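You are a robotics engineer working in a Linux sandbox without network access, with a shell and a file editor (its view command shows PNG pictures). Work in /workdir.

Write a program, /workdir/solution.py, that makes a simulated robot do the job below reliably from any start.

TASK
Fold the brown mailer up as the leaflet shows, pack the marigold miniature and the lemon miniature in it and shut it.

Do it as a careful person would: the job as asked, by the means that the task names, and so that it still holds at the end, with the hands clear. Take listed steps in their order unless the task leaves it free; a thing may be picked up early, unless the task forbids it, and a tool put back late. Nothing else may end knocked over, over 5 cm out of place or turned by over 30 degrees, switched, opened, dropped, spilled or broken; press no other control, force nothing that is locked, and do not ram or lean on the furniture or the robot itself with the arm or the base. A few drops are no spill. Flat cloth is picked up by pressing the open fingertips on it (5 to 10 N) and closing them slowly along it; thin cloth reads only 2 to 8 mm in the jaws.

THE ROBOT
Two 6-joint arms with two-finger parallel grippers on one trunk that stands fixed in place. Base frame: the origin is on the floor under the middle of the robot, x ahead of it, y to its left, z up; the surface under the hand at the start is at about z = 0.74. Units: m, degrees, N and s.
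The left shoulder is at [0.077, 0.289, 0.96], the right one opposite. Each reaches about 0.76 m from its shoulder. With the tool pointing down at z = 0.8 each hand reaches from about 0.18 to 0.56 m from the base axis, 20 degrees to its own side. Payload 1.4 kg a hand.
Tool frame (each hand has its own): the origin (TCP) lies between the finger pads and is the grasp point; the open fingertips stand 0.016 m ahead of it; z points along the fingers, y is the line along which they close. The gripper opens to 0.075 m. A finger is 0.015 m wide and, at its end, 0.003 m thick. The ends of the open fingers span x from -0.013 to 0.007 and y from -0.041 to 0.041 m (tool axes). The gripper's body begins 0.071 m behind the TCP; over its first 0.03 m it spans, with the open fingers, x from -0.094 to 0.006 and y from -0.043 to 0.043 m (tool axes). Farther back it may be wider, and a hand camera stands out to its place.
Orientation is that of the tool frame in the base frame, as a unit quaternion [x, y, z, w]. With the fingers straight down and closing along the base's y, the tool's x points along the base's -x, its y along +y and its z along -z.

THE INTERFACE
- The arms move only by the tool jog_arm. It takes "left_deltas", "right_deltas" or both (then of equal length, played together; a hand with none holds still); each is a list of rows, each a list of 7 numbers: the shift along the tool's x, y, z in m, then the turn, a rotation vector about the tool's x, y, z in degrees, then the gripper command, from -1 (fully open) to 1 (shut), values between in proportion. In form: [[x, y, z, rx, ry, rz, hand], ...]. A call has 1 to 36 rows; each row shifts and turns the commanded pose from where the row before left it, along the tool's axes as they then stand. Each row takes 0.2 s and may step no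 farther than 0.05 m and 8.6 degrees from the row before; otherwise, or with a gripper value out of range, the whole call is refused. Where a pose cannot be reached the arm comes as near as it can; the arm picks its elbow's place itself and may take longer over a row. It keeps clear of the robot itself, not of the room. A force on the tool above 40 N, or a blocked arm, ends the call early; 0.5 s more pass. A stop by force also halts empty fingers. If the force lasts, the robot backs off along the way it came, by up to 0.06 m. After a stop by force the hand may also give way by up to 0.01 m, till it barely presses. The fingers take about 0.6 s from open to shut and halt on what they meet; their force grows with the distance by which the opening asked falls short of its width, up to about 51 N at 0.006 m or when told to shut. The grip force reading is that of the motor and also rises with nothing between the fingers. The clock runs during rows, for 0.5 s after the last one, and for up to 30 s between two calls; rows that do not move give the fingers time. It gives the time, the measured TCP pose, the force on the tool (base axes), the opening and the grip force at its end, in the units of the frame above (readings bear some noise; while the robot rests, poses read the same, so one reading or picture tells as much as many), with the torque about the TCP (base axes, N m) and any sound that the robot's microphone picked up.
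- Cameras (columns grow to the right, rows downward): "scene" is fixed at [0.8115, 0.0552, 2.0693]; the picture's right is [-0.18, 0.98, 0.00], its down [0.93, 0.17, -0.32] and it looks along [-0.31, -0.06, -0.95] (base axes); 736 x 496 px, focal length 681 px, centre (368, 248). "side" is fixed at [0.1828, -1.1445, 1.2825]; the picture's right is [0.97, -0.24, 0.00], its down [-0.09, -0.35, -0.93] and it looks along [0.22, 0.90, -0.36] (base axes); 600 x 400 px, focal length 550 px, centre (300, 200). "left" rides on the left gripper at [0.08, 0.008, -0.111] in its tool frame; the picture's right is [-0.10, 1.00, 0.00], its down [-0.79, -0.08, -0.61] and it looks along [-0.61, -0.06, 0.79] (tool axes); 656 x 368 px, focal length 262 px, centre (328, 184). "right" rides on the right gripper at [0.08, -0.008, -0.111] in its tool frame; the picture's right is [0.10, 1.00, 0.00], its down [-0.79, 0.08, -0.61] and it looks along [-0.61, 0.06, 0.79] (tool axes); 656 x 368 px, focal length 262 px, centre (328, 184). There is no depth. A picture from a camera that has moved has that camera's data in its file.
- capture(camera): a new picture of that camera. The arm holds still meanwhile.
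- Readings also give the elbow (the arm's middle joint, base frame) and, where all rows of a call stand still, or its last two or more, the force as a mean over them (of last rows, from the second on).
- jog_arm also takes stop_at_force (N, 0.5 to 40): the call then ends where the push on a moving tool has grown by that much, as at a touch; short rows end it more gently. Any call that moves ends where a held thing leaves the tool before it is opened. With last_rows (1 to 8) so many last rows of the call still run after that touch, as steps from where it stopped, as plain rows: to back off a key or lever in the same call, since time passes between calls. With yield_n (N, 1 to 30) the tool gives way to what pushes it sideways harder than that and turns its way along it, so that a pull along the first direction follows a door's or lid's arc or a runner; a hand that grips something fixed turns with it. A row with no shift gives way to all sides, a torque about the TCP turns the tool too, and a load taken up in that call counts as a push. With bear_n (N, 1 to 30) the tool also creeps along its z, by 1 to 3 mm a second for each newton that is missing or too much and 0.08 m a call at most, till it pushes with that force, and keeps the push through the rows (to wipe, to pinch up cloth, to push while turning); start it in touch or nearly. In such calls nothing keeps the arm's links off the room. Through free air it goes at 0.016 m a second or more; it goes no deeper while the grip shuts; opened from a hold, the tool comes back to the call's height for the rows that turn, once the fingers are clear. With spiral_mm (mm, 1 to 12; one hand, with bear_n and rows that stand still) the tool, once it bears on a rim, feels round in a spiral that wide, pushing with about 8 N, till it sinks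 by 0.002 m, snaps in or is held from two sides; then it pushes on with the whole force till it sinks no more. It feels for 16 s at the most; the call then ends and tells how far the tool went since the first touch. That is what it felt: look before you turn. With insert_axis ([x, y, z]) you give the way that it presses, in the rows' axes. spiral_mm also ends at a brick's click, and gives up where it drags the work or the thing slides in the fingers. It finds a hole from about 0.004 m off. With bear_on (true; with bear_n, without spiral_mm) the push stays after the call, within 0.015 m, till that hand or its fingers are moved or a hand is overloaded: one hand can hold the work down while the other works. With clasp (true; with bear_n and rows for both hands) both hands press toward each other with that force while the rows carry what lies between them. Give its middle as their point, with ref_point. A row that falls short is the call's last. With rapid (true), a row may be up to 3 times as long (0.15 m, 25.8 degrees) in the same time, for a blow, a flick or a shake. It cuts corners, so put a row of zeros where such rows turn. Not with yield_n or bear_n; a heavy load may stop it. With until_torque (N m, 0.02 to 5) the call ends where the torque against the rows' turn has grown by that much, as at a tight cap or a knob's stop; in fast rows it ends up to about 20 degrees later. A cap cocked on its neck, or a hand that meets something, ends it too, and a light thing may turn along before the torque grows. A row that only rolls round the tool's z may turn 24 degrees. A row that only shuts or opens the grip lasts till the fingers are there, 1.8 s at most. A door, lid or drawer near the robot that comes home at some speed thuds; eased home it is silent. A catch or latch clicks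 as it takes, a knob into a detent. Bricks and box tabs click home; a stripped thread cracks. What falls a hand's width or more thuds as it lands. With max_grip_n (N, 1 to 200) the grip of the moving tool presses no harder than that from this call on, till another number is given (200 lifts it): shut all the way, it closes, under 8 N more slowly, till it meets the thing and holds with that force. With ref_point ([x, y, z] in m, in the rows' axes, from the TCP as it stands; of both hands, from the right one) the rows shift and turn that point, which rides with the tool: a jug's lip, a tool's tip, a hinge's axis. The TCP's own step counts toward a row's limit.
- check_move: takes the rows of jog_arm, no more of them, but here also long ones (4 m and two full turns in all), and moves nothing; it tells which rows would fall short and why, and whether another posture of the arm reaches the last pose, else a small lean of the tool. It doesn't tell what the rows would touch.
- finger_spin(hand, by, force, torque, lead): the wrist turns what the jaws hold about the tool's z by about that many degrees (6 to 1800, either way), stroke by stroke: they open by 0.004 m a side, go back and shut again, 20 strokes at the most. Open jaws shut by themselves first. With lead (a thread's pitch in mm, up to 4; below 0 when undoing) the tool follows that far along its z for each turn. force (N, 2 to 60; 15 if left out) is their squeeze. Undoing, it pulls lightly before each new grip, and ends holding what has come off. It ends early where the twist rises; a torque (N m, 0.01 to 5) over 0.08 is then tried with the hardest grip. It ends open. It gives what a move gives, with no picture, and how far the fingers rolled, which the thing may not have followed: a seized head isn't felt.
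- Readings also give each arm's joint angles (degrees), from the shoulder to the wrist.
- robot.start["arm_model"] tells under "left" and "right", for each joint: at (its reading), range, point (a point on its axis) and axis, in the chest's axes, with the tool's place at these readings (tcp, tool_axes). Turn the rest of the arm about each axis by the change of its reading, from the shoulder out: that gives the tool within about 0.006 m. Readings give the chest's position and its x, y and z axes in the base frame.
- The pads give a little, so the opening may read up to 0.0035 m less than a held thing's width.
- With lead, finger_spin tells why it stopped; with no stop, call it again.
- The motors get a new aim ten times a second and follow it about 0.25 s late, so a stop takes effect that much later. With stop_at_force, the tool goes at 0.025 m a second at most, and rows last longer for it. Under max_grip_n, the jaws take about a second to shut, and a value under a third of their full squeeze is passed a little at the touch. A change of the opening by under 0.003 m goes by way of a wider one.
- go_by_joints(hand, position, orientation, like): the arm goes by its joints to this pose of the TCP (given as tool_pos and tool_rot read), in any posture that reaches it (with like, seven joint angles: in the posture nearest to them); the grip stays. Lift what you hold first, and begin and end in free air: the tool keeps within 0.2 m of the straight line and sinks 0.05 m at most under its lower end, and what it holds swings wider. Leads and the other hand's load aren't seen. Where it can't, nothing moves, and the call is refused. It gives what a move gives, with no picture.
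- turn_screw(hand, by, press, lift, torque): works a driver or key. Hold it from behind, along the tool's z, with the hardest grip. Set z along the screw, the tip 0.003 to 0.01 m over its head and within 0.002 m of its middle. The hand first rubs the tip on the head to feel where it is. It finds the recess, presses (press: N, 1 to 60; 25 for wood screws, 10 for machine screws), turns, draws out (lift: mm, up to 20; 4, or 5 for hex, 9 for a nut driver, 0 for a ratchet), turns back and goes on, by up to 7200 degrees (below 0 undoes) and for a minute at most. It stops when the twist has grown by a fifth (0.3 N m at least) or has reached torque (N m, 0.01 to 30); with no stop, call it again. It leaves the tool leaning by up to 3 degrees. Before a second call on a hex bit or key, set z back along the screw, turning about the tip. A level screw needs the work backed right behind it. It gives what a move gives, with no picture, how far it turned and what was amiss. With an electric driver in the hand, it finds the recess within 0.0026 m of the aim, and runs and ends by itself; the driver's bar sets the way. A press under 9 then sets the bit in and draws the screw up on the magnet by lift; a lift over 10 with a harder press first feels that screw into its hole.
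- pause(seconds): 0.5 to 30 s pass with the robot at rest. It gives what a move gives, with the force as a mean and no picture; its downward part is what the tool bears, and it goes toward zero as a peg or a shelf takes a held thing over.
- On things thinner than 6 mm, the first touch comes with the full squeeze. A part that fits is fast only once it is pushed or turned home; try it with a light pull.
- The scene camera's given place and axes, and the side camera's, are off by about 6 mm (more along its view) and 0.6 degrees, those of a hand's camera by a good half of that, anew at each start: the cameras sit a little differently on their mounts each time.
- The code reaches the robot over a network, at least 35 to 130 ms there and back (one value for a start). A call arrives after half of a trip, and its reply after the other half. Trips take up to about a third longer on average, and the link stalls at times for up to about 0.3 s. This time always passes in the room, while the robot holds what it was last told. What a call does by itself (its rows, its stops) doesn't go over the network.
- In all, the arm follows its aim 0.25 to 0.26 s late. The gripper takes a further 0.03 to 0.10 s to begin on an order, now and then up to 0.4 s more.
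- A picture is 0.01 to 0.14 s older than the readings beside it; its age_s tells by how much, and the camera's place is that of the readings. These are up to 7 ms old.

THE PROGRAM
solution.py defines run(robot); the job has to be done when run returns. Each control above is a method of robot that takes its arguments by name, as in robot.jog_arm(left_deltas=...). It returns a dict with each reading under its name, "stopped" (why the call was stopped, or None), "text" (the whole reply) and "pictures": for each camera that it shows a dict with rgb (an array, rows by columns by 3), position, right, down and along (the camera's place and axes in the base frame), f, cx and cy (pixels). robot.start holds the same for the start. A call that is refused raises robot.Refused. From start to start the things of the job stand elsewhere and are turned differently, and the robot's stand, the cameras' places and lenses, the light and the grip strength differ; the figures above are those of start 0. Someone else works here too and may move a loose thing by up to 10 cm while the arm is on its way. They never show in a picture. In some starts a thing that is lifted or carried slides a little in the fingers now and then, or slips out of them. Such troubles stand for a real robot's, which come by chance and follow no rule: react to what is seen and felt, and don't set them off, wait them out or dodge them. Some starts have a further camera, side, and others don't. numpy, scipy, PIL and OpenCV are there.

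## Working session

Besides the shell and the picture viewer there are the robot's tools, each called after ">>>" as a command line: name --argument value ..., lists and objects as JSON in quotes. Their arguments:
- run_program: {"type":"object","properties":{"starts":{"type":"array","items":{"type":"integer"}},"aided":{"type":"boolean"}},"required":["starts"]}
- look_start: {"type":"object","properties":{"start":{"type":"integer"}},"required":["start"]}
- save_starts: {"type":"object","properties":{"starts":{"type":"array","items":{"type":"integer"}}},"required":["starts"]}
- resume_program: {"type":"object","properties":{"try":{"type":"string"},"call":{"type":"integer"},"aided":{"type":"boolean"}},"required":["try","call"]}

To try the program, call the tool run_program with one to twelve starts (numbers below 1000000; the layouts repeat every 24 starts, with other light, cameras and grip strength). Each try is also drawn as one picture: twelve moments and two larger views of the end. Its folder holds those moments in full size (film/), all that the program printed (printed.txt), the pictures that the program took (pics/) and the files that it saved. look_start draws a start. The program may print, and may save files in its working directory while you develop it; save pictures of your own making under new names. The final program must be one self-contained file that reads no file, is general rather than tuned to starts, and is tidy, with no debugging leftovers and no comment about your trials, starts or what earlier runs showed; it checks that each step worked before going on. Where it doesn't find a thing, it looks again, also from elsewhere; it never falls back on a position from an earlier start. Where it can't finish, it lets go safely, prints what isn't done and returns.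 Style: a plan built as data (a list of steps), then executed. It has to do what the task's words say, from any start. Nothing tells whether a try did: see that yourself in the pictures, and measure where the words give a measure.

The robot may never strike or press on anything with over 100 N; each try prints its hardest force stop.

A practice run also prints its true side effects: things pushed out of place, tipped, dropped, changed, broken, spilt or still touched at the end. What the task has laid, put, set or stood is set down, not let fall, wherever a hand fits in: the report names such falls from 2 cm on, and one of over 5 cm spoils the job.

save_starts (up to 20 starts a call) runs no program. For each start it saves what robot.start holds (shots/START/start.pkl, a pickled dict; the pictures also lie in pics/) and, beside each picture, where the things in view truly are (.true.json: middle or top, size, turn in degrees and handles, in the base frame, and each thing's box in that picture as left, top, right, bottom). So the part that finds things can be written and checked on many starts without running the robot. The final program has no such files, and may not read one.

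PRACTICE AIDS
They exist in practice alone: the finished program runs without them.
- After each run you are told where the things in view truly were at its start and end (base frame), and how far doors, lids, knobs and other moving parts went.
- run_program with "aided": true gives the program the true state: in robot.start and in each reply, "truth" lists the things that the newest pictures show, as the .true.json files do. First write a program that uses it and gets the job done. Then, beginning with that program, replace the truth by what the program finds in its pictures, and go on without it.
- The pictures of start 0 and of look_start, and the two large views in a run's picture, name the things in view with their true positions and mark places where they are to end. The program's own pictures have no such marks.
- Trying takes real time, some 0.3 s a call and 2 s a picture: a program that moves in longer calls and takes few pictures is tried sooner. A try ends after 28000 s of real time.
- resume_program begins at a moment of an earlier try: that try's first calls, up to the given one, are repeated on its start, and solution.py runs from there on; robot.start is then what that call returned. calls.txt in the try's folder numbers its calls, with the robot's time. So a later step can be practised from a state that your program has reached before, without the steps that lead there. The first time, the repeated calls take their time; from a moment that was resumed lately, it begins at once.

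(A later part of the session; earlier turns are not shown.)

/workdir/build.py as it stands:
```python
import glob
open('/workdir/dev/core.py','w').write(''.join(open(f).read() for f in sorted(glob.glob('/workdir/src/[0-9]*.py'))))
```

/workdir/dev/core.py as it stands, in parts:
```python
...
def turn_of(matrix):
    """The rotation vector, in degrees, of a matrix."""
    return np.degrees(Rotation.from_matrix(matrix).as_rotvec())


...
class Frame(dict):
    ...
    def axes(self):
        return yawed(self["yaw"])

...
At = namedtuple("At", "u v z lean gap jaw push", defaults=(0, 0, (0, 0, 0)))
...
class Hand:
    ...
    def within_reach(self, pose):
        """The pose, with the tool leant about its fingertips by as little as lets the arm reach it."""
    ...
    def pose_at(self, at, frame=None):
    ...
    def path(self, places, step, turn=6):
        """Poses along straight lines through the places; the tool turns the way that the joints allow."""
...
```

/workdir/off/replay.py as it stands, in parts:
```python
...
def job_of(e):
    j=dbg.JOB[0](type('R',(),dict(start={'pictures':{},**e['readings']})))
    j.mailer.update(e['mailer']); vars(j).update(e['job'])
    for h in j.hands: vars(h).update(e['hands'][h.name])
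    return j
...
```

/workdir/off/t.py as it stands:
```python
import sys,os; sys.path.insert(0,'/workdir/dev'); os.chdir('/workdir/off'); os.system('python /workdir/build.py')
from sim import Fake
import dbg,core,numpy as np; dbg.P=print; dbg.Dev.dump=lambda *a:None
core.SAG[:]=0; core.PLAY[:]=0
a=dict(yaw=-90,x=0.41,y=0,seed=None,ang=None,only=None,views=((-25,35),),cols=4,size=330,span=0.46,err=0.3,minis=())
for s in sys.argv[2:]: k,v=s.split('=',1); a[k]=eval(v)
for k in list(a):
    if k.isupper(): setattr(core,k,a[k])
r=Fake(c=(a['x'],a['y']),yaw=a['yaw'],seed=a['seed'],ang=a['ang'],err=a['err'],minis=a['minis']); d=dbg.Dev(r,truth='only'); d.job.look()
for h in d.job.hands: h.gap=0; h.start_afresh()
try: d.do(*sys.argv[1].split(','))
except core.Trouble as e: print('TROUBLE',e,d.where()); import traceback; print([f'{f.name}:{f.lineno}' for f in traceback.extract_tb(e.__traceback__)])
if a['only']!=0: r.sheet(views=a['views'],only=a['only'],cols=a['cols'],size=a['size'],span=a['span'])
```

```bash
cd /workdir; time python off/t.py fold_side:left x=0.415 "ang={'B':72,'F':78,'lfe':89,'lbe':89,'rfe':89,'rbe':89}" only=0 2>&1 | cut -c1-170 | grep -v 'feel<' | head -60
```

```text
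[1 5s] hold_inside<held: F=78 B=69 lfe=89 lbe=89 rfe=89 rbe=89 r(43 -15 21.8) F(2 -5 4)   | gap120 lim(15, 'l', -9, 3, 103, 73, 90, -9)
[5 9s] hold_down<hold_inside:  r(42 -7 5.0) F(-2 1 18) o1.0  r.f:base=18 | gap120 lim(52, 'r')
[6 13s] nudge_back<fold_side: lw=3 l(106 113 94.3) F(2 11 -1)  r.f:base=19 l.f:lw=1 | gap120 lim(16, 'l')
[7 16s] nudge_back<fold_side: B=92 L=8 l(104 50 100.0) F(2 10 -2)  r.f:base=19 l.f:lw=2 | gap120 lim(42, 'l')
[8 18s] nudge_back<fold_side: B=71 L=2 l(198 19 90.9) F(3 7 -1)  r.f:base=19 l.f:lw=2 | gap120 lim(38, 'l')
[9 22s] nudge_front<fold_side: B=68 l(71 -89 38.5) F(4 -3 6)  r.f:base=19 | gap106 lim(23, 'l')
[10 23s] nudge_front<fold_side: F=92 l(70 -63 38.6) F(8 -10 13)  r.f:base=19 l.f:F=8 | gap92 lim(24, 'l')
[11 27s] nudge_front<fold_side: F=82 B=65 l(188 -31 90.5) F(-2 -6 1)  r.f:base=21 l.f:F=7 | gap91 lim(24, 'l')
[12 29s] lift_side<<lambda>:  l(228 -1 80.4) F(1 -7 1)  r.f:base=19 | gap120 lim(36, 'l')
[13 30s] lift_edge<lift_side:  l(216 -1 30.8) F(3 -6 2)  r.f:base=19 | gap120 lim(37, 'l')
[19 36s] lift_edge<lift_side:  l(205 0 0.4) F(14 -6 3)  l.f:table=6 r.f:base=20 l.f:li=10 | gap120 lim(43, 'l')
[20 38s] lift_edge<lift_side: B=59 l(206 0 0.5) F(9 -3 2)  r.f:base=20 l.f:li=11 l.f:table=2 | gap120 lim(43, 'l')
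[21 42s] lift_edge<lift_side: lo=32 lt=20 li=16 l(163 0 81.4) F(-0 -0 -3)  r.f:base=20 l.f:li=6 | gap120 lim(33, 'l')
[22 45s] lift_edge<lift_side wait: B=57  r.f:base=19 l.f:li=1 | gap9  lim(999,)
[23 48s] lift_edge<lift_side: lo=6 lt=4 li=2 l(234 -0 55.4) F(-1 -1 3)  r.f:base=19 l.f:li=1 | gap120 lim(34, 'l')
[24 49s] stand_by<look:  l(209 -20 114.9) F(2 7 -0)  r.f:base=19 | gap120 lim(45, 'l')
[25 50s] raise_side<<lambda>:  l(220 -9 40.2) F(-3 -6 2)  r.f:base=19 | gap120 lim(45, 'l')
[31 56s] raise_side<<lambda>: lt=8 li=5 l(196 -9 17.8) F(10 5 -1)  l.f:table=7 r.f:base=20 l.f:li=5 | gap120 lim(47, 'l')
[32 59s] raise_side<<lambda>: B=54 lo=68 lt=32 li=24 l(94 -10 83.6) F(2 5 1)  r.f:base=20 l.f:li=5 | gap120 lim(43, 'l')
[33 63s] raise_side<<lambda> wait:   r.f:base=20 l.f:li=3 | gap9  lim(999,)
[34 65s] raise_side<<lambda>: lo=34 lt=14 li=9 l(174 -8 39.2) F(-3 -6 2)  r.f:base=20 l.f:li=2 | gap120 lim(44, 'l')
[35 66s] stand_by<look:  l(209 -20 114.9) F(2 6 -2)  r.f:base=20 | gap120 lim(49, 'l')
[36 67s] raise_side<<lambda>:  l(220 -9 40.3) F(-3 -6 2)  r.f:base=20 | gap120 lim(45, 'l')
[42 73s] raise_side<<lambda>: lo=31 l(160 -9 11.6) F(2 0 4)  l.f:table=7 r.f:base=20 | gap120 lim(39, 'l')
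[43 76s] raise_side<<lambda>: F=79 lo=84 l(99 -11 43.1) F(4 5 -3)  r.f:base=20 l.f:lt=1 l.f:li=1 l.f:lo=3 | gap120 lim(37, 'l')
[44 80s] raise_side<<lambda> wait:   r.f:base=20 l.f:lo=3 | gap9  lim(999,)
[45 81s] raise_side<<lambda>: lo=44 l(133 -9 16.7) F(-3 -6 3)  r.f:base=20 l.f:lo=3 l.f:lt=0 | gap120 lim(37, 'l')
[46 83s] stand_by<look: lt=11 l(208 -21 114.9) F(-1 6 -2)  r.f:base=20 | gap120 lim(41, 'l')
[47 84s] roll_side<fold_side:  l(195 -8 38.3) F(-2 -6 3) o50.0  r.f:base=20 | gap120 lim(45, 'l')
[48 85s] grip<roll_side:  l(195 -8 38.1) F(-2 -5 3) o50.0  r.f:base=20 | gap120 lim(45, 'l')
[49 88s] roll_side<fold_side: lo=84 lt=16 l(105 -9 83.1) F(3 6 -3) o49.9  r.f:base=20 l.f:li=1 | gap109 lim(43, 'l')
[50 90s] roll_side<fold_side: lo=91 lt=19 li=36 l(79 -9 72.8) F(4 -1 2) o50.0  r.f:base=20 l.f:li=3 | gap78 lim(50, 'l')
[51 92s] roll_side<fold_side: lt=15 li=76 l(73 -10 54.5) F(6 -6 8) o50.0  r.f:base=20 l.f:li=6 | gap70 lim(51, 'l')
[52 94s] roll_side<fold_side: lt=19 li=113 l(77 -10 34.2) F(5 -5 12) o35.9  r.f:base=21 l.f:li=7 | gap56 lim(55, 'l')
[53 95s] roll_side<fold_side: lt=25 li=132 l(82 -9 22.1) F(-1 -3 11) o20.3  r.f:base=20 l.f:li=6 l.f:lo=4 | gap47 lim(61, 'l')
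[54 96s] roll_side<fold_side: lt=29 li=142 box(-0 2 -1 t0) l(87 -8 18.6) F(-2 -0 4) o9.9  r.f:base=20 l.f:lo=8 l.f:li=8 | gap51 lim(60, 'l')
[55 97s] lock_side<fold_side: B=57 li=139 box(-0 2 -1 t0) l(86 -8 18.9) F(-4 3 -2) o11.6  r.f:base=21 l.f:lo=7 l.f:li=7 | gap57 lim(60, 'l')
[56 98s] grip<lock_side: F=75 lbe=94 lt=25 li=155 box(-2 0 -0 t0) l(89 -10 18.0) F(1 -1 -1) o4.2  r.f:base=30 l.f:lo=43 l.f:li=50 l.f:lt=16 l.f:lfe=28 | gap58 lim(60, 'l'
[57 101s] lock_side<fold_side:  l(90 -10 6.2) F(1 2 8) o4.8  r.f:base=21 l.f:lfe=10 l.f:lo=9 l.f:lt=2 | gap58 lim(59, 'l')
[58 102s] lock_side<fold_side:  l(90 -10 6.5) F(-1 2 -7) o4.7  r.f:base=22 l.f:lfe=8 l.f:lo=5 l.f:lt=0 | gap58 lim(59, 'l')
[59 103s] grip<lock_side: lo=85 l(93 -8 8.3) F(1 1 -2) o11.1  r.f:base=25 l.f:lfe=15 l.f:lo=21 l.f:lt=8 | gap58 lim(60, 'l')
[60 104s] lock_side<fold_side:  l(94 -9 17.0) F(1 1 -5) o11.1  r.f:base=19 l.f:lo=2 l.f:lt=0 l.f:lfe=1 | gap59 lim(60, 'l')
[61 105s] grip<lock_side: lo=89 l(90 -10 18.2) F(1 -1 -3) o4.3  r.f:base=24 l.f:lfe=19 l.f:lo=13 l.f:lt=4 | gap58 lim(60, 'l')
[62 108s] lock_side<fold_side: F=80 l(90 -9 6.0) F(1 2 11) o4.3  r.f:base=21 l.f:lfe=12 l.f:lo=9 l.f:lt=2 | gap58 lim(59, 'l')
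[63 110s] lock_side<fold_side: lt=22 li=158 l(91 -9 6.6) F(-0 2 -7) o4.4  r.f:base=24 l.f:lfe=16 l.f:lo=7 l.f:lt=1 | gap58 lim(59, 'l')
[64 111s] grip<lock_side: lo=86 l(92 -7 8.5) F(-0 1 -3) o11.1  r.f:base=24 l.f:lfe=23 l.f:lo=20 l.f:lt=9 | gap58 lim(60, 'l')
[65 112s] lock_side<fold_side: lt=25 li=155 l(94 -9 17.1) F(1 1 -5) o11.1  r.f:base=19 l.f:lo=2 l.f:lt=0 l.f:lfe=1 | gap58 lim(60, 'l')
[66 113s] grip<lock_side: lo=90 l(90 -9 18.3) F(1 0 -3) o4.1  r.f:base=24 l.f:lfe=17 l.f:lo=22 l.f:lt=9 | gap59 lim(60, 'l')
[67 115s] lock_side<fold_side: lt=29 li=152 l(90 -9 6.6) F(1 1 7) o5.1  r.f:base=21 l.f:lfe=7 l.f:lo=11 l.f:lt=2 | gap58 lim(59, 'l')
[68 116s] lock_side<fold_side:  l(90 -9 6.8) F(-1 2 -6) o4.9  r.f:base=21 l.f:lfe=7 l.f:lo=9 l.f:lt=1 | gap58 lim(59, 'l')
[69 117s] grip<lock_side: lo=85 l(92 -8 8.3) F(1 1 -3) o11.1  r.f:base=23 l.f:lfe=60 l.f:lo=21 l.f:lt=8 | gap58 lim(60, 'l')
[70 118s] grip<lock_side: lo=78 l(93 -8 8.7) F(1 1 -2) o24.1  r.f:base=20 l.f:lo=2 l.f:lt=1 | gap58 lim(60, 'l')
[71 121s] lock_side<fold_side: B=54 lfe=94 lo=46 lt=26 li=148 l(170 -40 110.1) F(-3 6 -2) o24.0  r.f:base=20 l.f:lo=2 l.f:lt=2 | gap58 lim(55, 'l')
[72 122s] grip<withdraw:  l(170 -40 110.1) F(0 0 -0) o44.0  r.f:base=20 | gap120 lim(55, 'l')
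[73 125s] withdraw<held:  l(200 -62 211.7) F(-2 2 -3) o44.0  r.f:base=20 | gap120 lim(35, 'l')
[74 126s] withdraw<held:  l(253 -58 210.9) F(-3 -7 -2) o44.0  r.f:base=20 | gap120 lim(14, 'l', -2, 16, 91, 73, 69, -3)
[75 128s] ease_off<leave_inside:  r(40 -8 17.4) F(0 1 -4) o1.0  r.f:base=19 | gap120 lim(52, 'r')
[76 131s] leave_inside<held:  r(169 -29 100.5) F(-4 5 -3)   | gap120 lim(39, 'r')
TROUBLE the tabs did not click into their slots 
['<module>:11', 'do:104', 'fold_side:1248']
real	0m19.664s
user	0m19.707s
sys	0m0.076s
```

```bash
cd /workdir; grep -n "BEHIND\|def block\|def unblock" -A8 /tmp/src_ctx12/7_lid.py | head -70; cat > /tmp/r1.py <<'E'
import sys; sys.argv=['x','0.415','10,5','5']; sys.path.insert(0,'/workdir/off')
from reach import *
for name,pl in (('via',At(170,84,35,(55,5,-90))),('via2',At(160,80,35,(55,-5,-90))),('via3',At(150,80,35,(55,-5,-90))),('via4',At(135,84,30,(55,0,-90))),('near',At(22,84,15,(55,5,-90))),('at',At(22,62,15,(55,5,-90))),('at0',At(22,62,0,(55,5,-90))),('at0b',At(22,62,0,(55,0,-90)))):
    M=[]
    for c in cals:
        j=job_of(c)
        for dx,dy,dyaw in ((0,0,0),(10,0,0),(0,10,-5),(0,-10,-5),(0,10,5)):
            j.mailer.update(x=0.415+dx/1000,y=dy/1000,yaw=-90+dyaw); h=j.left
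            try: p=h.pose_at(pl); w=h.within_reach(p); M.append(np.linalg.norm(turn_of(p.axes.T@w.axes)))
            except Trouble: M.append(99)
    M=np.array(M).reshape(len(cals),-1); print(name,M.max(0),M.mean(0))
E
python /tmp/r1.py
```

```text
5:BEHIND_THE_BOX = (25, 65, (55, 0, -90))
6-ON_SIDE_WALL = At(88.5, -28, 30, (0, -36, -90))
7-
8-
9-class Shutter(Packer):
10-    def pinch_wall(self, hand):
11-        above = ON_SIDE_WALL._replace(v=-32, z=78, gap=28)
12-        hand.go(At(170, -35, 100, (12, -30, -90), 28), above, step=0.03)
13-        hand.settle()
--
83:        u, v, lean = BEHIND_THE_BOX
84-        hand.go(At(190, 10, 90, (40, -5, -90)), At(170, 85, 35, lean), At(u, 85, 15, lean), step=0.025)
85-        hand.settle()
86-        hand.go(At(u, v, 15, lean), step=SLOW)
87:        hand.hold_down(*BEHIND_THE_BOX, force=13)
88-
89-    def leave_back(self, hand):
90:        u, v, lean = BEHIND_THE_BOX
91-        hand.go(hand.held, At(u, v + 8, 8, lean), step=SLOW)
92-        hand.go(At(u, 85, 15, lean), At(170, 85, 35, lean), At(190, 10, 90, (40, -5, -90)))
93-
94-    def tuck_in(self, hand):
95-        """Bring the lid down by the tuck flap, squeeze that past square and lower it in behind the front wall.
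96-        The rear jaw keeps the lid down while the front one lets go."""
97-        lid = Flap((-15, 57), (0, 1), 54.7)
98-
via [0. 2. 7. 6. 0.] [0.   0.25 2.7  2.05 0.  ]
via2 [0. 0. 0. 0. 0.] [0. 0. 0. 0. 0.]
via3 [0. 0. 0. 0. 0.] [0. 0. 0. 0. 0.]
via4 [0.  0.  1.  0.5 0. ] [0.   0.   0.1  0.05 0.  ]
near [0.  0.  2.5 3.  0. ] [0.  0.  0.3 0.4 0. ]
at [0. 0. 0. 0. 0.] [0. 0. 0. 0. 0.]
at0 [0. 0. 0. 0. 0.] [0. 0. 0. 0. 0.]
at0b [0. 0. 0. 0. 0.] [0. 0. 0. 0. 0.]
```

```bash
cd /workdir; python build.py; python -c "
import sys; sys.path.insert(0,'dev'); import core, dbg; print(len(core.PLAN))"; cat solution.py
```

```text
17
import sys; sys.path.insert(0,'/workdir/dev')
from dbg import *
@guard
def run(robot):
    d=Dev(robot,truth=False); d.plan(); d.do('let_go')
```

>>> run_program --starts '[26,27,28,29,31,33,39,40,45,46,47,48]' --aided true

```text
start 26: the program ran to its end; ended at 828 s after 476 calls; force stops 3, the hardest at 48 N; side effects: none; picture: runs/075_start26/film.png
truly, at the start (base frame, m): brown mailer middle [0.476, 0.084, 0.741], turned -109.0 degrees; marigold miniature middle [0.52, 0.394, 0.748], turned 122.0 degrees; brown mailer inside top [0.48, 0.083, 0.742], turned -109.0 degrees; lemon miniature middle [0.527, -0.284, 0.748], turned -139.0 degrees; brown mailer front wall middle [0.401, 0.11, 0.741], turned to 0.0 degrees (shut 90.0, open 0.0); brown mailer right front ear middle [0.366, 0.004, 0.741], turned to -0.0 degrees (shut 90.0, open 0.0); brown mailer left front ear middle [0.438, 0.215, 0.741], turned to -0.0 degrees (shut 90.0, open 0.0); brown mailer right outer wall middle [0.438, -0.028, 0.741], turned to -0.0 degrees (shut 90.0, open 0.0); brown mailer left outer wall middle [0.515,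 0.196, 0.741], turned to -0.0 degrees (shut 90.0, open 0.0); brown mailer right wall top middle [0.429, -0.055, 0.741], turned to 0.0 degrees (shut 90.0, open 0.0); brown mailer left wall top middle [0.524, 0.223, 0.741], turned to 0.0 degrees (shut 90.0, open 0.0); brown mailer right inner wall middle [0.419, -0.083, 0.741], turned to 0.0 degrees (shut 90.0, open 0.0); brown mailer left inner wall middle [0.533, 0.251, 0.741], turned to 0.0 degrees (shut 90.0, open 0.0); brown mailer back wall middle [0.553, 0.058, 0.741], turned to -0.0 degrees (shut 90.0, open 0.0); brown mailer right back ear middle [0.515, -0.047, 0.741], turned to 0.0 degrees (shut 90.0, open 0.0); brown mailer left back ear middle [0.587, 0.164, 0.741], turned to 0.0 degrees (shut 90.0, open 0.0)
truly, at the end (base frame, m): brown mailer middle [0.407, 0.012, 0.741], turned -93.0 degrees; marigold miniature middle [0.52, 0.394, 0.748], turned 122.0 degrees; brown mailer inside top [0.411, 0.011, 0.742], turned -93.0 degrees; lemon miniature middle [0.524, -0.359, 0.748], turned -90.0 degrees; brown mailer right inner wall middle [0.398, -0.164, 0.741], turned to 0.1 degrees (shut 90.0, open 0.0); brown mailer left wall top middle [0.412, 0.121, 0.794], turned to 4.7 degrees (shut 90.0, open 0.0); brown mailer left inner wall middle [0.411, 0.098, 0.807], turned to 81.5 degrees (shut 90.0, open 0.0); brown mailer right wall top middle [0.399, -0.136, 0.741], turned to 0.0 degrees (shut 90.0, open 0.0); brown mailer left lid wing middle [0.481, 0.11, 0.848], turned to -1.5 degrees (shut 90.0, open 0.0); brown mailer left front ear middle [0.38, 0.101, 0.767], turned to 91.4 degrees (shut 90.0, open 0.0); brown mailer right lid wing middle [0.47, -0.094, 0.848], turned to 1.0 degrees (shut 90.0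, open 0.0); brown mailer left outer wall middle [0.412, 0.112, 0.767], turned to 69.9 degrees (shut 90.0, open 0.0); brown mailer right front ear middle [0.371, -0.077, 0.767], turned to 84.4 degrees (shut 90.0, open 0.0); brown mailer right outer wall middle [0.401, -0.106, 0.741], turned to 0.1 degrees (shut 90.0, open 0.0); brown mailer left back ear middle [0.445, 0.098, 0.769], turned to 91.4 degrees (shut 90.0, open 0.0); brown mailer right back ear middle [0.436, -0.079, 0.769], turned to 88.5 degrees (shut 90.0, open 0.0)
truly, parts that move: brown mailer front wall turns from 90 (shut) to 0 (open) degrees: 0 at the start, -0.4 to 150.1 on the way, 88 at the end; brown mailer right front ear turns from 90 (shut) to 0 (open) degrees: -0 at the start, -20.9 to 146.9 on the way, 84.4 at the end; brown mailer left front ear turns from 90 (shut) to 0 (open) degrees: -0 at the start, -20.9 to 158.2 on the way, 91.4 at the end; brown mailer right outer wall turns from 90 (shut) to 0 (open) degrees: -0 at the start, -0.7 to 0.3 on the way, 0.1 at the end; brown mailer left outer wall turns from 90 (shut) to 0 (open) degrees: -0 at the start, -1.2 to 126.3 on the way, 69.9 at the end; brown mailer right wall top turns from 90 (shut) to 0 (open) degrees: 0 at the start, -0.8 to 0.3 on the way, 0 at the end; brown mailer left wall top turns from 90 (shut) to 0 (open) degrees: 0 at the start, -9.5 to 62.4 on the way, 4.7 at the end; brown mailer right inner wall turns from 90 (shut) to 0 (open) degrees: 0 at the start, -0.9 to 0.1 on the way, 0.1 at the end

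start 27: the program ran to its end; ended at 1028 s after 595 calls; force stops 0; side effects: none; picture: runs/075_start27/film.png
truly, at the start (base frame, m): brown mailer middle [0.482, -0.013, 0.741], turned 46.0 degrees; marigold miniature middle [0.438, 0.36, 0.748], turned -165.0 degrees; brown mailer inside top [0.479, -0.011, 0.742], turned 46.0 degrees; lemon miniature middle [0.501, -0.237, 0.748], turned -95.0 degrees; brown mailer tuck flap middle [0.312, 0.15, 0.741], turned to -0.0 degrees (shut 90.0, open 0.0); brown mailer right lid wing middle [0.437, 0.173, 0.741], turned to 0.0 degrees (shut 90.0, open 0.0); brown mailer left inner wall middle [0.36, -0.14, 0.741], turned to 0.0 degrees (shut 90.0, open 0.0); brown mailer left front ear middle [0.462, -0.149, 0.741], turned to -0.0 degrees (shut 90.0, open 0.0)
truly, at the end (base frame, m): brown mailer middle [0.419, 0.02, 0.741], turned -93.0 degrees; brown mailer left wall top middle [0.424, 0.109, 0.795], turned to 87.0 degrees (shut 90.0, open 0.0); brown mailer left front ear middle [0.391, 0.11, 0.769], turned to 89.4 degrees (shut 90.0, open 0.0); brown mailer right wall top middle [0.413, -0.069, 0.795], turned to 87.0 degrees (shut 90.0, open 0.0); brown mailer right front ear middle [0.381, -0.067, 0.769], turned to 89.4 degrees (shut 90.0, open 0.0); brown mailer left outer wall middle [0.424, 0.111, 0.768], turned to 89.5 degrees (shut 90.0, open 0.0); brown mailer left inner wall middle [0.424, 0.106, 0.769], turned to 92.7 degrees (shut 90.0, open 0.0); brown mailer right outer wall middle [0.413, -0.071, 0.768], turned to 89.4 degrees (shut 90.0, open 0.0); brown mailer left lid wing middle [0.43, 0.103, 0.773], turned to 88.3 degrees (shut 90.0, open 0.0); brown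 mailer right inner wall middle [0.414, -0.066, 0.769], turned to 92.2 degrees (shut 90.0, open 0.0); brown mailer right lid wing middle [0.42, -0.063, 0.773], turned to 88.9 degrees (shut 90.0, open 0.0); brown mailer front wall middle [0.363, 0.023, 0.768], turned to 84.5 degrees (shut 90.0, open 0.0); brown mailer tuck flap middle [0.37, 0.023, 0.767], turned to 80.4 degrees (shut 90.0, open 0.0)
truly, parts that move: brown mailer tuck flap turns from 90 (shut) to 0 (open) degrees: -0 at the start, -0.4 to 106.7 on the way, 80.4 at the end; brown mailer right lid wing turns from 90 (shut) to 0 (open) degrees: 0 at the start, 0 to 162.8 on the way, 88.9 at the end; brown mailer left inner wall turns from 90 (shut) to 0 (open) degrees: 0 at the start, 0 to 96.9 on the way, 92.7 at the end; brown mailer left front ear turns from 90 (shut) to 0 (open) degrees: -0 at the start, -18.7 to 143.5 on the way, 89.4 at the end; brown mailer left wall top turns from 90 (shut) to 0 (open) degrees: 0 at the start, -0.6 to 94.1 on the way, 87 at the end; brown mailer lid turns from 90 (shut) to 0 (open) degrees: -0 at the start, -13.9 to 98.4 on the way, 98.3 at the end; brown mailer left outer wall turns from 90 (shut) to 0 (open) degrees: -0 at the start, -0.4 to 90.5 on the way, 89.5 at the end; brown mailer right back ear turns from 90 (shut) to 0 (open) degrees: 0 at the start, -3.2 to 151.2 on the way, 89.4 at the end

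start 28: the program ran to its end; ended at 957 s after 569 calls; force stops 0; side effects: none; picture: runs/075_start28/film.png
truly, at the start (base frame, m): brown mailer middle [0.454, 0.009, 0.741], turned -48.0 degrees; marigold miniature middle [0.494, 0.405, 0.748], turned 73.0 degrees; brown mailer inside top [0.457, 0.012, 0.742], turned -48.0 degrees; lemon miniature middle [0.462, -0.319, 0.748], turned -31.0 degrees; brown mailer front wall middle [0.394, -0.045, 0.741], turned to 0.0 degrees (shut 90.0, open 0.0); brown mailer right front ear middle [0.47, -0.127, 0.741], turned to -0.0 degrees (shut 90.0, open 0.0); brown mailer left front ear middle [0.32, 0.038, 0.741], turned to -0.0 degrees (shut 90.0, open 0.0); brown mailer right outer wall middle [0.533, -0.078, 0.741], turned to -0.0 degrees (shut 90.0, open 0.0); brown mailer left outer wall middle [0.374, 0.096, 0.741], turned to -0.0 degrees (shut 90.0, open 0.0); brown mailer right wall top middle [0.553, -0.1, 0.741], turned to 0.0 degrees (shut 90.0, open 0.0); brown mailer left wall top middle [0.354, 0.118, 0.741], turned to 0.0 degrees (shut 90.0, open 0.0); brown mailer right inner wall middle [0.572, -0.121, 0.741], turned to 0.0 degrees (shut 90.0, open 0.0); brown mailer left inner wall middle [0.335, 0.139, 0.741], turned to 0.0 degrees (shut 90.0, open 0.0); brown mailer back wall middle [0.513, 0.063, 0.741], turned to -0.0 degrees (shut 90.0, open 0.0); brown mailer right back ear middle [0.587, -0.021, 0.741], turned to 0.0 degrees (shut 90.0, open 0.0); brown mailer left back ear middle [0.437, 0.145, 0.741], turned to 0.0 degrees (shut 90.0, open 0.0)
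truly, at the end (base frame, m): brown mailer left wall top middle [0.386, 0.114, 0.795], turned to 88.6 degrees (shut 90.0, open 0.0); brown mailer left front ear middle [0.353, 0.115, 0.768], turned to 89.4 degrees (shut 90.0, open 0.0); brown mailer left outer wall middle [0.386, 0.116, 0.768], turned to 89.5 degrees (shut 90.0, open 0.0); brown mailer left inner wall middle [0.386, 0.111, 0.769], turned to 91.4 degrees (shut 90.0, open 0.0); brown mailer right wall top middle [0.375, -0.064, 0.795], turned to 88.3 degrees (shut 90.0, open 0.0); brown mailer left lid wing middle [0.389, 0.108, 0.773], turned to 88.0 degrees (shut 90.0, open 0.0); brown mailer right front ear middle [0.342, -0.062, 0.768], turned to 89.4 degrees (shut 90.0, open 0.0); brown mailer right outer wall middle [0.374, -0.066, 0.768], turned to 89.5 degrees (shut 90.0, open 0.0); brown mailer right inner wall middle [0.375, -0.061, 0.769], turned to 90.9 degrees (shut 90.0, open 0.0); brown mailer right lid wing middle [0.379, -0.058, 0.773], turned to 88.9 degrees (shut 90.0, open 0.0); brown mailer front wall middle [0.324, 0.028, 0.768], turned to 85.0 degrees (shut 90.0, open 0.0); brown mailer tuck flap middle [0.331, 0.028, 0.767], turned to 82.5 degrees (shut 90.0, open 0.0); brown mailer lid middle [0.385, 0.025, 0.793], turned to 96.4 degrees (shut 90.0, open 0.0)
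truly, parts that move: brown mailer front wall turns from 90 (shut) to 0 (open) degrees: 0 at the start, -0.7 to 149.9 on the way, 85 at the end; brown mailer right front ear turns from 90 (shut) to 0 (open) degrees: -0 at the start, -20.5 to 145.9 on the way, 89.4 at the end; brown mailer left front ear turns from 90 (shut) to 0 (open) degrees: -0 at the start, -20.5 to 146.7 on the way, 89.4 at the end; brown mailer right outer wall turns from 90 (shut) to 0 (open) degrees: -0 at the start, -0.5 to 90.5 on the way, 89.5 at the end; brown mailer left outer wall turns from 90 (shut) to 0 (open) degrees: -0 at the start, -0.3 to 90.6 on the way, 89.5 at the end; brown mailer right wall top turns from 90 (shut) to 0 (open) degrees: 0 at the start, -0.2 to 100.4 on the way, 88.3 at the end; brown mailer left wall top turns from 90 (shut) to 0 (open) degrees: 0 at the start, -0.8 to 100.8 on the way, 88.6 at the end; brown mailer right inner wall turns from 90 (shut) to 0 (open) degrees: 0 at the start, -0.2 to 106.5 on the way, 90.9 at the end

start 29: the program ran to its end; ended at 1064 s after 617 calls; force stops 0; side effects: none; picture: runs/075_start29/film.png
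truly, at the start (base frame, m): brown mailer middle [0.448, 0.084, 0.741], turned -106.0 degrees; marigold miniature middle [0.582, 0.341, 0.748], turned -8.0 degrees; brown mailer inside top [0.452, 0.083, 0.742], turned -106.0 degrees; lemon miniature middle [0.504, -0.31, 0.748], turned -82.0 degrees; brown mailer right inner wall middle [0.398, -0.085, 0.741], turned to 0.0 degrees (shut 90.0, open 0.0); brown mailer right wall top middle [0.406, -0.057, 0.741], turned to 0.0 degrees (shut 90.0, open 0.0); brown mailer right front ear middle [0.341, -0.001, 0.741], turned to -0.0 degrees (shut 90.0, open 0.0); brown mailer right outer wall middle [0.414, -0.029, 0.741], turned to -0.0 degrees (shut 90.0, open 0.0); brown mailer right back ear middle [0.492, -0.045, 0.741], turned to 0.0 degrees (shut 90.0, open 0.0); brown mailer front wall middle [0.371, 0.107, 0.741], turned to 0.0 degrees (shut 90.0, open 0.0); brown mailer right lid wing middle [0.574, -0.06, 0.741], turned to 0.0 degrees (shut 90.0, open 0.0); brown mailer back wall middle [0.525, 0.061, 0.741], turned to -0.0 degrees (shut 90.0, open 0.0); brown mailer lid middle [0.601, 0.039, 0.741], turned to -0.0 degrees (shut 90.0, open 0.0); brown mailer left front ear middle [0.404, 0.214, 0.741], turned to -0.0 degrees (shut 90.0, open 0.0); brown mailer left outer wall middle [0.481, 0.197, 0.741], turned to -0.0 degrees (shut 90.0, open 0.0); brown mailer left back ear middle [0.555, 0.169, 0.741], turned to 0.0 degrees (shut 90.0, open 0.0)
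truly, at the end (base frame, m): brown mailer middle [0.4, -0.01, 0.741], turned -92.0 degrees; brown mailer right wall top middle [0.397, -0.098, 0.795], turned to 88.2 degrees (shut 90.0, open 0.0); brown mailer left wall top middle [0.404, 0.079, 0.795], turned to 88.0 degrees (shut 90.0, open 0.0); brown mailer left front ear middle [0.372, 0.08, 0.768], turned to 89.4 degrees (shut 90.0, open 0.0); brown mailer right front ear middle [0.365, -0.097, 0.768], turned to 89.4 degrees (shut 90.0, open 0.0); brown mailer right outer wall middle [0.397, -0.101, 0.768], turned to 89.5 degrees (shut 90.0, open 0.0); brown mailer left outer wall middle [0.404, 0.081, 0.768], turned to 89.5 degrees (shut 90.0, open 0.0); brown mailer right inner wall middle [0.397, -0.095, 0.769], turned to 91.1 degrees (shut 90.0, open 0.0); brown mailer left inner wall middle [0.404, 0.077, 0.769], turned to 92.1 degrees (shut 90.0, open 0.0); brown mailer right lid wing middle [0.403, -0.093, 0.773], turned to 88.9 degrees (shut 90.0, open 0.0); brown mailer left lid wing middle [0.409, 0.073, 0.773], turned to 89.3 degrees (shut 90.0, open 0.0)
truly, parts that move: brown mailer right inner wall turns from 90 (shut) to 0 (open) degrees: 0 at the start, 0 to 110.5 on the way, 91.1 at the end; brown mailer right wall top turns from 90 (shut) to 0 (open) degrees: 0 at the start, 0 to 99.4 on the way, 88.2 at the end; brown mailer right front ear turns from 90 (shut) to 0 (open) degrees: -0 at the start, -21.4 to 148.1 on the way, 89.4 at the end; brown mailer right outer wall turns from 90 (shut) to 0 (open) degrees: -0 at the start, -0.3 to 90.5 on the way, 89.5 at the end; brown mailer right back ear turns from 90 (shut) to 0 (open) degrees: 0 at the start, -11.8 to 151.4 on the way, 89.4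 at the end; brown mailer front wall turns from 90 (shut) to 0 (open) degrees: 0 at the start, 0 to 150.3 on the way, 86.8 at the end; brown mailer right lid wing turns from 90 (shut) to 0 (open) degrees: 0 at the start, 0 to 167.1 on the way, 88.9 at the end; brown mailer back wall turns from 90 (shut) to 0 (open) degrees: -0 at the start, -0.1 to 143.5 on the way, 84.6 at the end

start 31: the program ran to its end; ended at 1323 s after 832 calls; force stops 0; side effects: none; picture: runs/075_start31/film.png
truly, at the start (base frame, m): brown mailer middle [0.395, -0.053, 0.741], turned -111.0 degrees; marigold miniature middle [0.473, 0.331, 0.748], turned -75.0 degrees; brown mailer inside top [0.398, -0.054, 0.742], turned -111.0 degrees; lemon miniature middle [0.493, -0.232, 0.75], turned 100.0 degrees; brown mailer left front ear middle [0.361, 0.08, 0.741], turned to 0.0 degrees (shut 90.0, open 0.0); brown mailer left wall top middle [0.448, 0.085, 0.741], turned to 0.0 degrees (shut 90.0, open 0.0); brown mailer left outer wall middle [0.437, 0.057, 0.741], turned to 0.0 degrees (shut 90.0, open 0.0); brown mailer left inner wall middle [0.458, 0.111, 0.741], turned to 0.0 degrees (shut 90.0, open 0.0); brown mailer front wall middle [0.32, -0.024, 0.741], turned to 0.0 degrees (shut 90.0, open 0.0); brown mailer left back ear middle [0.509, 0.023, 0.741], turned to 0.0 degrees (shut 90.0, open 0.0); brown mailer right front ear middle [0.281, -0.129, 0.741], turned to -0.0 degrees (shut 90.0, open 0.0); brown mailer back wall middle [0.47, -0.082, 0.741], turned to 0.0 degrees (shut 90.0, open 0.0); brown mailer right outer wall middle [0.352, -0.163, 0.741], turned to -0.0 degrees (shut 90.0, open 0.0); brown mailer left lid wing middle [0.582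, -0.016, 0.741], turned to -0.0 degrees (shut 90.0, open 0.0); brown mailer right inner wall middle [0.331, -0.217, 0.741], turned to 0.0 degrees (shut 90.0, open 0.0); brown mailer right wall top middle [0.342, -0.19, 0.741], turned to 0.0 degrees (shut 90.0, open 0.0)
truly, at the end (base frame, m): brown mailer middle [0.404, 0.006, 0.741], turned -90.0 degrees; marigold miniature middle [0.412, 0.042, 0.75], turned -92.0 degrees; brown mailer inside top [0.408, 0.006, 0.742], turned -90.0 degrees; lemon miniature middle [0.402, -0.026, 0.75], turned 90.0 degrees; brown mailer right lid wing middle [0.449, -0.077, 0.85], turned to 87.9 degrees (shut 90.0, open 0.0); brown mailer right wall top middle [0.404, -0.083, 0.795], turned to 86.4 degrees (shut 90.0, open 0.0); brown mailer left lid wing middle [0.448, 0.09, 0.85], turned to 87.2 degrees (shut 90.0, open 0.0); brown mailer left wall top middle [0.403, 0.095, 0.795], turned to 86.1 degrees (shut 90.0, open 0.0); brown mailer right outer wall middle [0.404, -0.085, 0.768], turned to 89.5 degrees (shut 90.0, open 0.0); brown mailer left outer wall middle [0.403, 0.097, 0.768], turned to 89.5 degrees (shut 90.0, open 0.0); brown mailer right inner wall middle [0.404, -0.08, 0.769], turned to 92.8 degrees (shut 90.0, open 0.0); brown mailer left inner wall middle [0.403, 0.092, 0.769], turned to 93.2 degrees (shut 90.0, open 0.0); brown mailer right back ear middle [0.437, -0.082, 0.769], turned to 89.4 degrees (shut 90.0, open 0.0); brown mailer left back ear middle [0.436, 0.095, 0.769], turned to 89.4 degrees (shut 90.0, open 0.0); brown mailer tuck flap middle [0.455, 0.006, 0.915], turned to 53.7 degrees (shut 90.0, open 0.0)
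truly, parts that move: brown mailer left front ear turns from 90 (shut) to 0 (open) degrees: 0 at the start, -10.7 to 146 on the way, 89.5 at the end; brown mailer left wall top turns from 90 (shut) to 0 (open) degrees: 0 at the start, -0.6 to 91.5 on the way, 86.1 at the end; brown mailer left outer wall turns from 90 (shut) to 0 (open) degrees: 0 at the start, -0.5 to 90.5 on the way, 89.5 at the end; brown mailer left inner wall turns from 90 (shut) to 0 (open) degrees: 0 at the start, 0 to 107.2 on the way, 93.2 at the end; brown mailer front wall turns from 90 (shut) to 0 (open) degrees: 0 at the start, -1.4 to 146.1 on the way, 91.3 at the end; brown mailer left back ear turns from 90 (shut) to 0 (open) degrees: 0 at the start, -3.1 to 149.4 on the way, 89.4 at the end; brown mailer right front ear turns from 90 (shut) to 0 (open) degrees: -0 at the start, -10.7 to 144.5 on the way, 89.5 at the end; brown mailer back wall turns from 90 (shut) to 0 (open) degrees: 0 at the start, -0.1 to 142.3 on the way, 83.9 at the end

start 33: the program ran to its end; ended at 1038 s after 619 calls; force stops 0; side effects: none; picture: runs/075_start33/film.png
truly, at the start (base frame, m): brown mailer middle [0.346, 0.111, 0.741], turned -70.0 degrees; marigold miniature middle [0.361, 0.378, 0.748], turned -159.0 degrees; brown mailer inside top [0.35, 0.113, 0.742], turned -70.0 degrees; lemon miniature middle [0.484, -0.134, 0.748], turned -76.0 degrees; brown mailer left inner wall middle [0.286, 0.277, 0.741], turned to 0.0 degrees (shut 90.0, open 0.0); brown mailer left wall top middle [0.296, 0.25, 0.741], turned to 0.0 degrees (shut 90.0, open 0.0); brown mailer left outer wall middle [0.306, 0.222, 0.741], turned to -0.0 degrees (shut 90.0, open 0.0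); brown mailer left front ear middle [0.234, 0.19, 0.741], turned to -0.0 degrees (shut 90.0, open 0.0); brown mailer left back ear middle [0.382, 0.243, 0.741], turned to 0.0 degrees (shut 90.0, open 0.0); brown mailer left lid wing middle [0.463, 0.263, 0.741], turned to 0.0 degrees (shut 90.0, open 0.0); brown mailer front wall middle [0.27, 0.084, 0.741], turned to 0.0 degrees (shut 90.0, open 0.0); brown mailer back wall middle [0.422, 0.139, 0.741], turned to -0.0 degrees (shut 90.0, open 0.0); brown mailer lid middle [0.496, 0.166, 0.741], turned to -0.0 degrees (shut 90.0, open 0.0); brown mailer right outer wall middle [0.386, 0.0, 0.741], turned to -0.0 degrees (shut 90.0, open 0.0); brown mailer tuck flap middle [0.568, 0.191, 0.741], turned to -0.0 degrees (shut 90.0, open 0.0); brown mailer right front ear middle [0.309, -0.02, 0.741], turned to -0.0 degrees (shut 90.0, open 0.0)
truly, at the end (base frame, m): brown mailer left wall top middle [0.409, 0.094, 0.795], turned to 88.0 degrees (shut 90.0, open 0.0); brown mailer left front ear middle [0.377, 0.093, 0.768], turned to 89.4 degrees (shut 90.0, open 0.0); brown mailer right wall top middle [0.409, -0.084, 0.795], turned to 87.6 degrees (shut 90.0, open 0.0); brown mailer left outer wall middle [0.409, 0.096, 0.768], turned to 89.5 degrees (shut 90.0, open 0.0); brown mailer left inner wall middle [0.409, 0.091, 0.769], turned to 92.0 degrees (shut 90.0, open 0.0); brown mailer left lid wing middle [0.413, 0.088, 0.773], turned to 89.1 degrees (shut 90.0, open 0.0); brown mailer right front ear middle [0.377, -0.084, 0.768], turned to 89.4 degrees (shut 90.0, open 0.0); brown mailer right outer wall middle [0.409, -0.086, 0.768], turned to 89.5 degrees (shut 90.0, open 0.0); brown mailer right inner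 wall middle [0.409, -0.081, 0.769], turned to 91.6 degrees (shut 90.0, open 0.0); brown mailer right lid wing middle [0.413, -0.078, 0.773], turned to 88.9 degrees (shut 90.0, open 0.0); brown mailer front wall middle [0.354, 0.005, 0.768], turned to 85.8 degrees (shut 90.0, open 0.0); brown mailer lid middle [0.414, 0.005, 0.793], turned to 96.0 degrees (shut 90.0, open 0.0); brown mailer tuck flap middle [0.36, 0.005, 0.767], turned to 82.9 degrees (shut 90.0, open 0.0)
truly, parts that move: brown mailer left inner wall turns from 90 (shut) to 0 (open) degrees: 0 at the start, 0 to 105 on the way, 92 at the end; brown mailer left wall top turns from 90 (shut) to 0 (open) degrees: 0 at the start, -0.6 to 101.7 on the way, 88 at the end; brown mailer left outer wall turns from 90 (shut) to 0 (open) degrees: -0 at the start, -0.7 to 90.4 on the way, 89.5 at the end; brown mailer left front ear turns from 90 (shut) to 0 (open) degrees: -0 at the start, -20.1 to 148 on the way, 89.4 at the end; brown mailer left back ear turns from 90 (shut) to 0 (open) degrees: 0 at the start, -4.2 to 150.1 on the way, 89.4 at the end; brown mailer left lid wing turns from 90 (shut) to 0 (open) degrees: 0 at the start, -0.1 to 167.5 on the way, 89.1 at the end; brown mailer front wall turns from 90 (shut) to 0 (open) degrees: 0 at the start, 0 to 149.8 on the way, 85.8 at the end; brown mailer back wall turns from 90 (shut) to 0 (open) degrees: -0 at the start, -0.1 to 142.9 on the way, 86.2 at the end

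start 39: the program ran to its end; ended at 1000 s after 589 calls; force stops 0; side effects: none; picture: runs/075_start39/film.png
truly, at the start (base frame, m): brown mailer middle [0.448, 0.161, 0.741], turned -147.0 degrees; marigold miniature middle [0.417, 0.376, 0.748], turned -105.0 degrees; brown mailer inside top [0.45, 0.157, 0.742], turned -147.0 degrees; lemon miniature middle [0.537, -0.193, 0.748], turned -67.0 degrees; brown mailer front wall middle [0.405, 0.228, 0.741], turned to 0.0 degrees (shut 90.0, open 0.0); brown mailer right front ear middle [0.312, 0.167, 0.741], turned to -0.0 degrees (shut 90.0, open 0.0); brown mailer left front ear middle [0.5, 0.287, 0.741], turned to -0.0 degrees (shut 90.0, open 0.0); brown mailer right outer wall middle [0.349, 0.097, 0.741], turned to -0.0 degrees (shut 90.0, open 0.0); brown mailer left outer wall middle [0.548, 0.224, 0.741], turned to -0.0 degrees (shut 90.0, open 0.0); brown mailer right wall top middle [0.324, 0.081, 0.741], turned to 0.0 degrees (shut 90.0, open 0.0); brown mailer left wall top middle [0.572, 0.24, 0.741], turned to 0.0 degrees (shut 90.0, open 0.0); brown mailer back wall middle [0.492, 0.093, 0.741], turned to -0.0 degrees (shut 90.0, open 0.0); brown mailer right inner wall middle [0.3, 0.066, 0.741], turned to 0.0 degrees (shut 90.0, open 0.0); brown mailer left inner wall middle [0.597, 0.255, 0.741], turned to 0.0 degrees (shut 90.0, open 0.0); brown mailer right back ear middle [0.396, 0.034, 0.741], turned to 0.0 degrees (shut 90.0, open 0.0); brown mailer left back ear middle [0.585, 0.154, 0.741], turned to 0.0 degrees (shut 90.0, open 0.0)
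truly, at the end (base frame, m): brown mailer right wall top middle [0.37, -0.095, 0.795], turned to 88.5 degrees (shut 90.0, open 0.0); brown mailer right outer wall middle [0.37, -0.097, 0.768], turned to 89.5 degrees (shut 90.0, open 0.0); brown mailer right front ear middle [0.339, -0.09, 0.768], turned to 89.4 degrees (shut 90.0, open 0.0); brown mailer right inner wall middle [0.371, -0.092, 0.769], turned to 90.7 degrees (shut 90.0, open 0.0); brown mailer right lid wing middle [0.37, -0.089, 0.773], turned to 88.9 degrees (shut 90.0, open 0.0); brown mailer left wall top middle [0.399, 0.08, 0.795], turned to 87.6 degrees (shut 90.0, open 0.0); brown mailer left front ear middle [0.367, 0.085, 0.768], turned to 89.4 degrees (shut 90.0, open 0.0); brown mailer left outer wall middle [0.399, 0.083, 0.768], turned to 89.5 degrees (shut 90.0, open 0.0); brown mailer left lid wing middle [0.397, 0.075, 0.773], turned to 89.2 degrees (shut 90.0, open 0.0); brown mailer left inner wall middle [0.398, 0.078, 0.769], turned to 92.4 degrees (shut 90.0, open 0.0); brown mailer lid middle [0.384, -0.007, 0.793], turned to 90.8 degrees (shut 90.0, open 0.0)
truly, parts that move: brown mailer front wall turns from 90 (shut) to 0 (open) degrees: 0 at the start, -0.7 to 149.8 on the way, 86.4 at the end; brown mailer right front ear turns from 90 (shut) to 0 (open) degrees: -0 at the start, -20.1 to 151.4 on the way, 89.4 at the end; brown mailer left front ear turns from 90 (shut) to 0 (open) degrees: -0 at the start, -20.1 to 151.4 on the way, 89.4 at the end; brown mailer right outer wall turns from 90 (shut) to 0 (open) degrees: -0 at the start, -0.4 to 90.5 on the way, 89.5 at the end; brown mailer left outer wall turns from 90 (shut) to 0 (open) degrees: -0 at the start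, -0.6 to 90.5 on the way, 89.5 at the end; brown mailer right wall top turns from 90 (shut) to 0 (open) degrees: 0 at the start, 0 to 100.3 on the way, 88.5 at the end; brown mailer left wall top turns from 90 (shut) to 0 (open) degrees: 0 at the start, -0.8 to 101.7 on the way, 87.6 at the end; brown mailer back wall turns from 90 (shut) to 0 (open) degrees: -0 at the start, -0.1 to 142.6 on the way, 91.4 at the end

start 40: the program ran to its end; ended at 966 s after 593 calls; force stops 0; side effects: none; picture: runs/075_start40/film.png
truly, at the start (base frame, m): brown mailer middle [0.485, 0.085, 0.741], turned 14.0 degrees; marigold miniature middle [0.551, 0.457, 0.748], turned 65.0 degrees; brown mailer inside top [0.484, 0.088, 0.742], turned 14.0 degrees; lemon miniature middle [0.546, -0.133, 0.748], turned -178.0 degrees; brown mailer tuck flap middle [0.429, 0.314, 0.741], turned to -0.0 degrees (shut 90.0, open 0.0); brown mailer left lid wing middle [0.347, 0.217, 0.741], turned to 0.0 degrees (shut 90.0, open 0.0); brown mailer lid middle [0.447, 0.24, 0.741], turned to -0.0 degrees (shut 90.0, open 0.0); brown mailer left back ear middle [0.357, 0.135, 0.741], turned to 0.0 degrees (shut 90.0, open 0.0)
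truly, at the end (base frame, m): brown mailer middle [0.427, 0.01, 0.741], turned -93.0 degrees; brown mailer left wall top middle [0.432, 0.099, 0.795], turned to 88.7 degrees (shut 90.0, open 0.0); brown mailer right wall top middle [0.422, -0.078, 0.795], turned to 87.8 degrees (shut 90.0, open 0.0); brown mailer left front ear middle [0.4, 0.101, 0.769], turned to 89.4 degrees (shut 90.0, open 0.0); brown mailer right front ear middle [0.389, -0.076, 0.769], turned to 89.4 degrees (shut 90.0, open 0.0); brown mailer left outer wall middle [0.432, 0.101, 0.768], turned to 89.5 degrees (shut 90.0, open 0.0); brown mailer right outer wall middle [0.422, -0.081, 0.768], turned to 89.4 degrees (shut 90.0, open 0.0); brown mailer left inner wall middle [0.432, 0.096, 0.769], turned to 91.2 degrees (shut 90.0, open 0.0); brown mailer left lid wing middle [0.438, 0.093, 0.773], turned to 88.1 degrees (shut 90.0, open 0.0); brown mailer right inner wall middle [0.422, -0.075, 0.769], turned to 91.4 degrees (shut 90.0, open 0.0); brown mailer right lid wing middle [0.428, -0.073, 0.773], turned to 88.9 degrees (shut 90.0, open 0.0); brown mailer right back ear middle [0.454, -0.08, 0.769], turned to 89.4 degrees (shut 90.0, open 0.0)
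truly, parts that move: brown mailer tuck flap turns from 90 (shut) to 0 (open) degrees: -0 at the start, -0 to 104.8 on the way, 80.7 at the end; brown mailer left lid wing turns from 90 (shut) to 0 (open) degrees: 0 at the start, 0 to 167.1 on the way, 88.1 at the end; brown mailer lid turns from 90 (shut) to 0 (open) degrees: -0 at the start, -11.4 to 98.1 on the way, 97.9 at the end; brown mailer left back ear turns from 90 (shut) to 0 (open) degrees: 0 at the start, -6.4 to 152.7 on the way, 89.4 at the end; brown mailer right lid wing turns from 90 (shut) to 0 (open) degrees: 0 at the start, 0 to 162.5 on the way, 88.9 at the end; brown mailer back wall turns from 90 (shut) to 0 (open) degrees: -0 at the start, -0.1 to 143.2 on the way, 84.3 at the end; brown mailer right back ear turns from 90 (shut) to 0 (open) degrees: 0 at the start, -3.3 to 151.2 on the way, 89.4 at the end; brown mailer left outer wall turns from 90 (shut) to 0 (open) degrees: -0 at the start, -0.2 to 90.6 on the way, 89.5 at the end

start 45: the program ran to its end; ended at 1137 s after 694 calls; force stops 0; side effects: none; picture: runs/075_start45/film.png
truly, at the start (base frame, m): brown mailer middle [0.49, 0.076, 0.741], turned -75.0 degrees; marigold miniature middle [0.44, 0.344, 0.748], turned 88.0 degrees; brown mailer inside top [0.494, 0.077, 0.742], turned -75.0 degrees; lemon miniature middle [0.545, -0.211, 0.748], turned 178.0 degrees; brown mailer left front ear middle [0.386, 0.164, 0.741], turned to -0.0 degrees (shut 90.0, open 0.0); brown mailer left outer wall middle [0.461, 0.19, 0.741], turned to -0.0 degrees (shut 90.0, open 0.0); brown mailer left wall top middle [0.453, 0.218, 0.741], turned to 0.0 degrees (shut 90.0, open 0.0); brown mailer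 left inner wall middle [0.446, 0.246, 0.741], turned to 0.0 degrees (shut 90.0, open 0.0); brown mailer front wall middle [0.413, 0.056, 0.741], turned to 0.0 degrees (shut 90.0, open 0.0); brown mailer left back ear middle [0.539, 0.204, 0.741], turned to 0.0 degrees (shut 90.0, open 0.0); brown mailer back wall middle [0.568, 0.096, 0.741], turned to -0.0 degrees (shut 90.0, open 0.0); brown mailer right front ear middle [0.442, -0.052, 0.741], turned to -0.0 degrees (shut 90.0, open 0.0); brown mailer right outer wall middle [0.52, -0.039, 0.741], turned to -0.0 degrees (shut 90.0, open 0.0); brown mailer left lid wing middle [0.621, 0.215, 0.741], turned to 0.0 degrees (shut 90.0, open 0.0); brown mailer lid middle [0.645, 0.116, 0.741], turned to -0.0 degrees (shut 90.0, open 0.0); brown mailer right wall top middle [0.527, -0.067, 0.741], turned to 0.0 degrees (shut 90.0, open 0.0)
truly, at the end (base frame, m): brown mailer middle [0.4, 0.007, 0.741], turned -107.0 degrees; marigold miniature middle [0.415, 0.041, 0.75], turned 71.0 degrees; brown mailer inside top [0.404, 0.006, 0.742], turned -107.0 degrees; lemon miniature middle [0.399, -0.027, 0.75], turned 74.0 degrees; brown mailer right lid wing middle [0.403, -0.081, 0.847], turned to 86.2 degrees (shut 90.0, open 0.0); brown mailer right wall top middle [0.375, -0.078, 0.795], turned to 88.1 degrees (shut 90.0, open 0.0); brown mailer right outer wall middle [0.374, -0.08, 0.768], turned to 89.5 degrees (shut 90.0, open 0.0); brown mailer left front ear middle [0.397, 0.101, 0.766], turned to 89.5 degrees (shut 90.0, open 0.0); brown mailer left lid wing middle [0.451, 0.079, 0.847], turned to 86.0 degrees (shut 90.0, open 0.0); brown mailer left wall top middle [0.426, 0.092, 0.795], turned to 87.9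 degrees (shut 90.0, open 0.0); brown mailer right inner wall middle [0.376, -0.075, 0.769], turned to 91.1 degrees (shut 90.0, open 0.0); brown mailer left outer wall middle [0.427, 0.094, 0.768], turned to 89.5 degrees (shut 90.0, open 0.0); brown mailer left inner wall middle [0.425, 0.09, 0.769], turned to 91.8 degrees (shut 90.0, open 0.0); brown mailer tuck flap middle [0.424, 0.0, 0.914], turned to 45.4 degrees (shut 90.0, open 0.0); brown mailer lid middle [0.446, -0.007, 0.847], turned to 4.9 degrees (shut 90.0, open 0.0); brown mailer front wall middle [0.349, 0.023, 0.768], turned to 89.8 degrees (shut 90.0, open 0.0)
truly, parts that move: brown mailer left front ear turns from 90 (shut) to 0 (open) degrees: -0 at the start, -22.2 to 147.4 on the way, 89.5 at the end; brown mailer left outer wall turns from 90 (shut) to 0 (open) degrees: -0 at the start, -1.6 to 90.5 on the way, 89.5 at the end; brown mailer left wall top turns from 90 (shut) to 0 (open) degrees: 0 at the start, -0.7 to 101.7 on the way, 87.9 at the end; brown mailer left inner wall turns from 90 (shut) to 0 (open) degrees: 0 at the start, 0 to 107.3 on the way, 91.8 at the end; brown mailer front wall turns from 90 (shut) to 0 (open) degrees: 0 at the start, -0.2 to 150.5 on the way, 89.8 at the end; brown mailer left back ear turns from 90 (shut) to 0 (open) degrees: 0 at the start, -13.8 to 152.2 on the way, 89.5 at the end; brown mailer back wall turns from 90 (shut) to 0 (open) degrees: -0 at the start, -0.1 to 144.5 on the way, 90.5 at the end; brown mailer right front ear turns from 90 (shut) to 0 (open) degrees: -0 at the start, -22.2 to 146 on the way, 89.5 at the end

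start 46: the program ran to its end; ended at 992 s after 609 calls; force stops 0; side effects: none; picture: runs/075_start46/film.png
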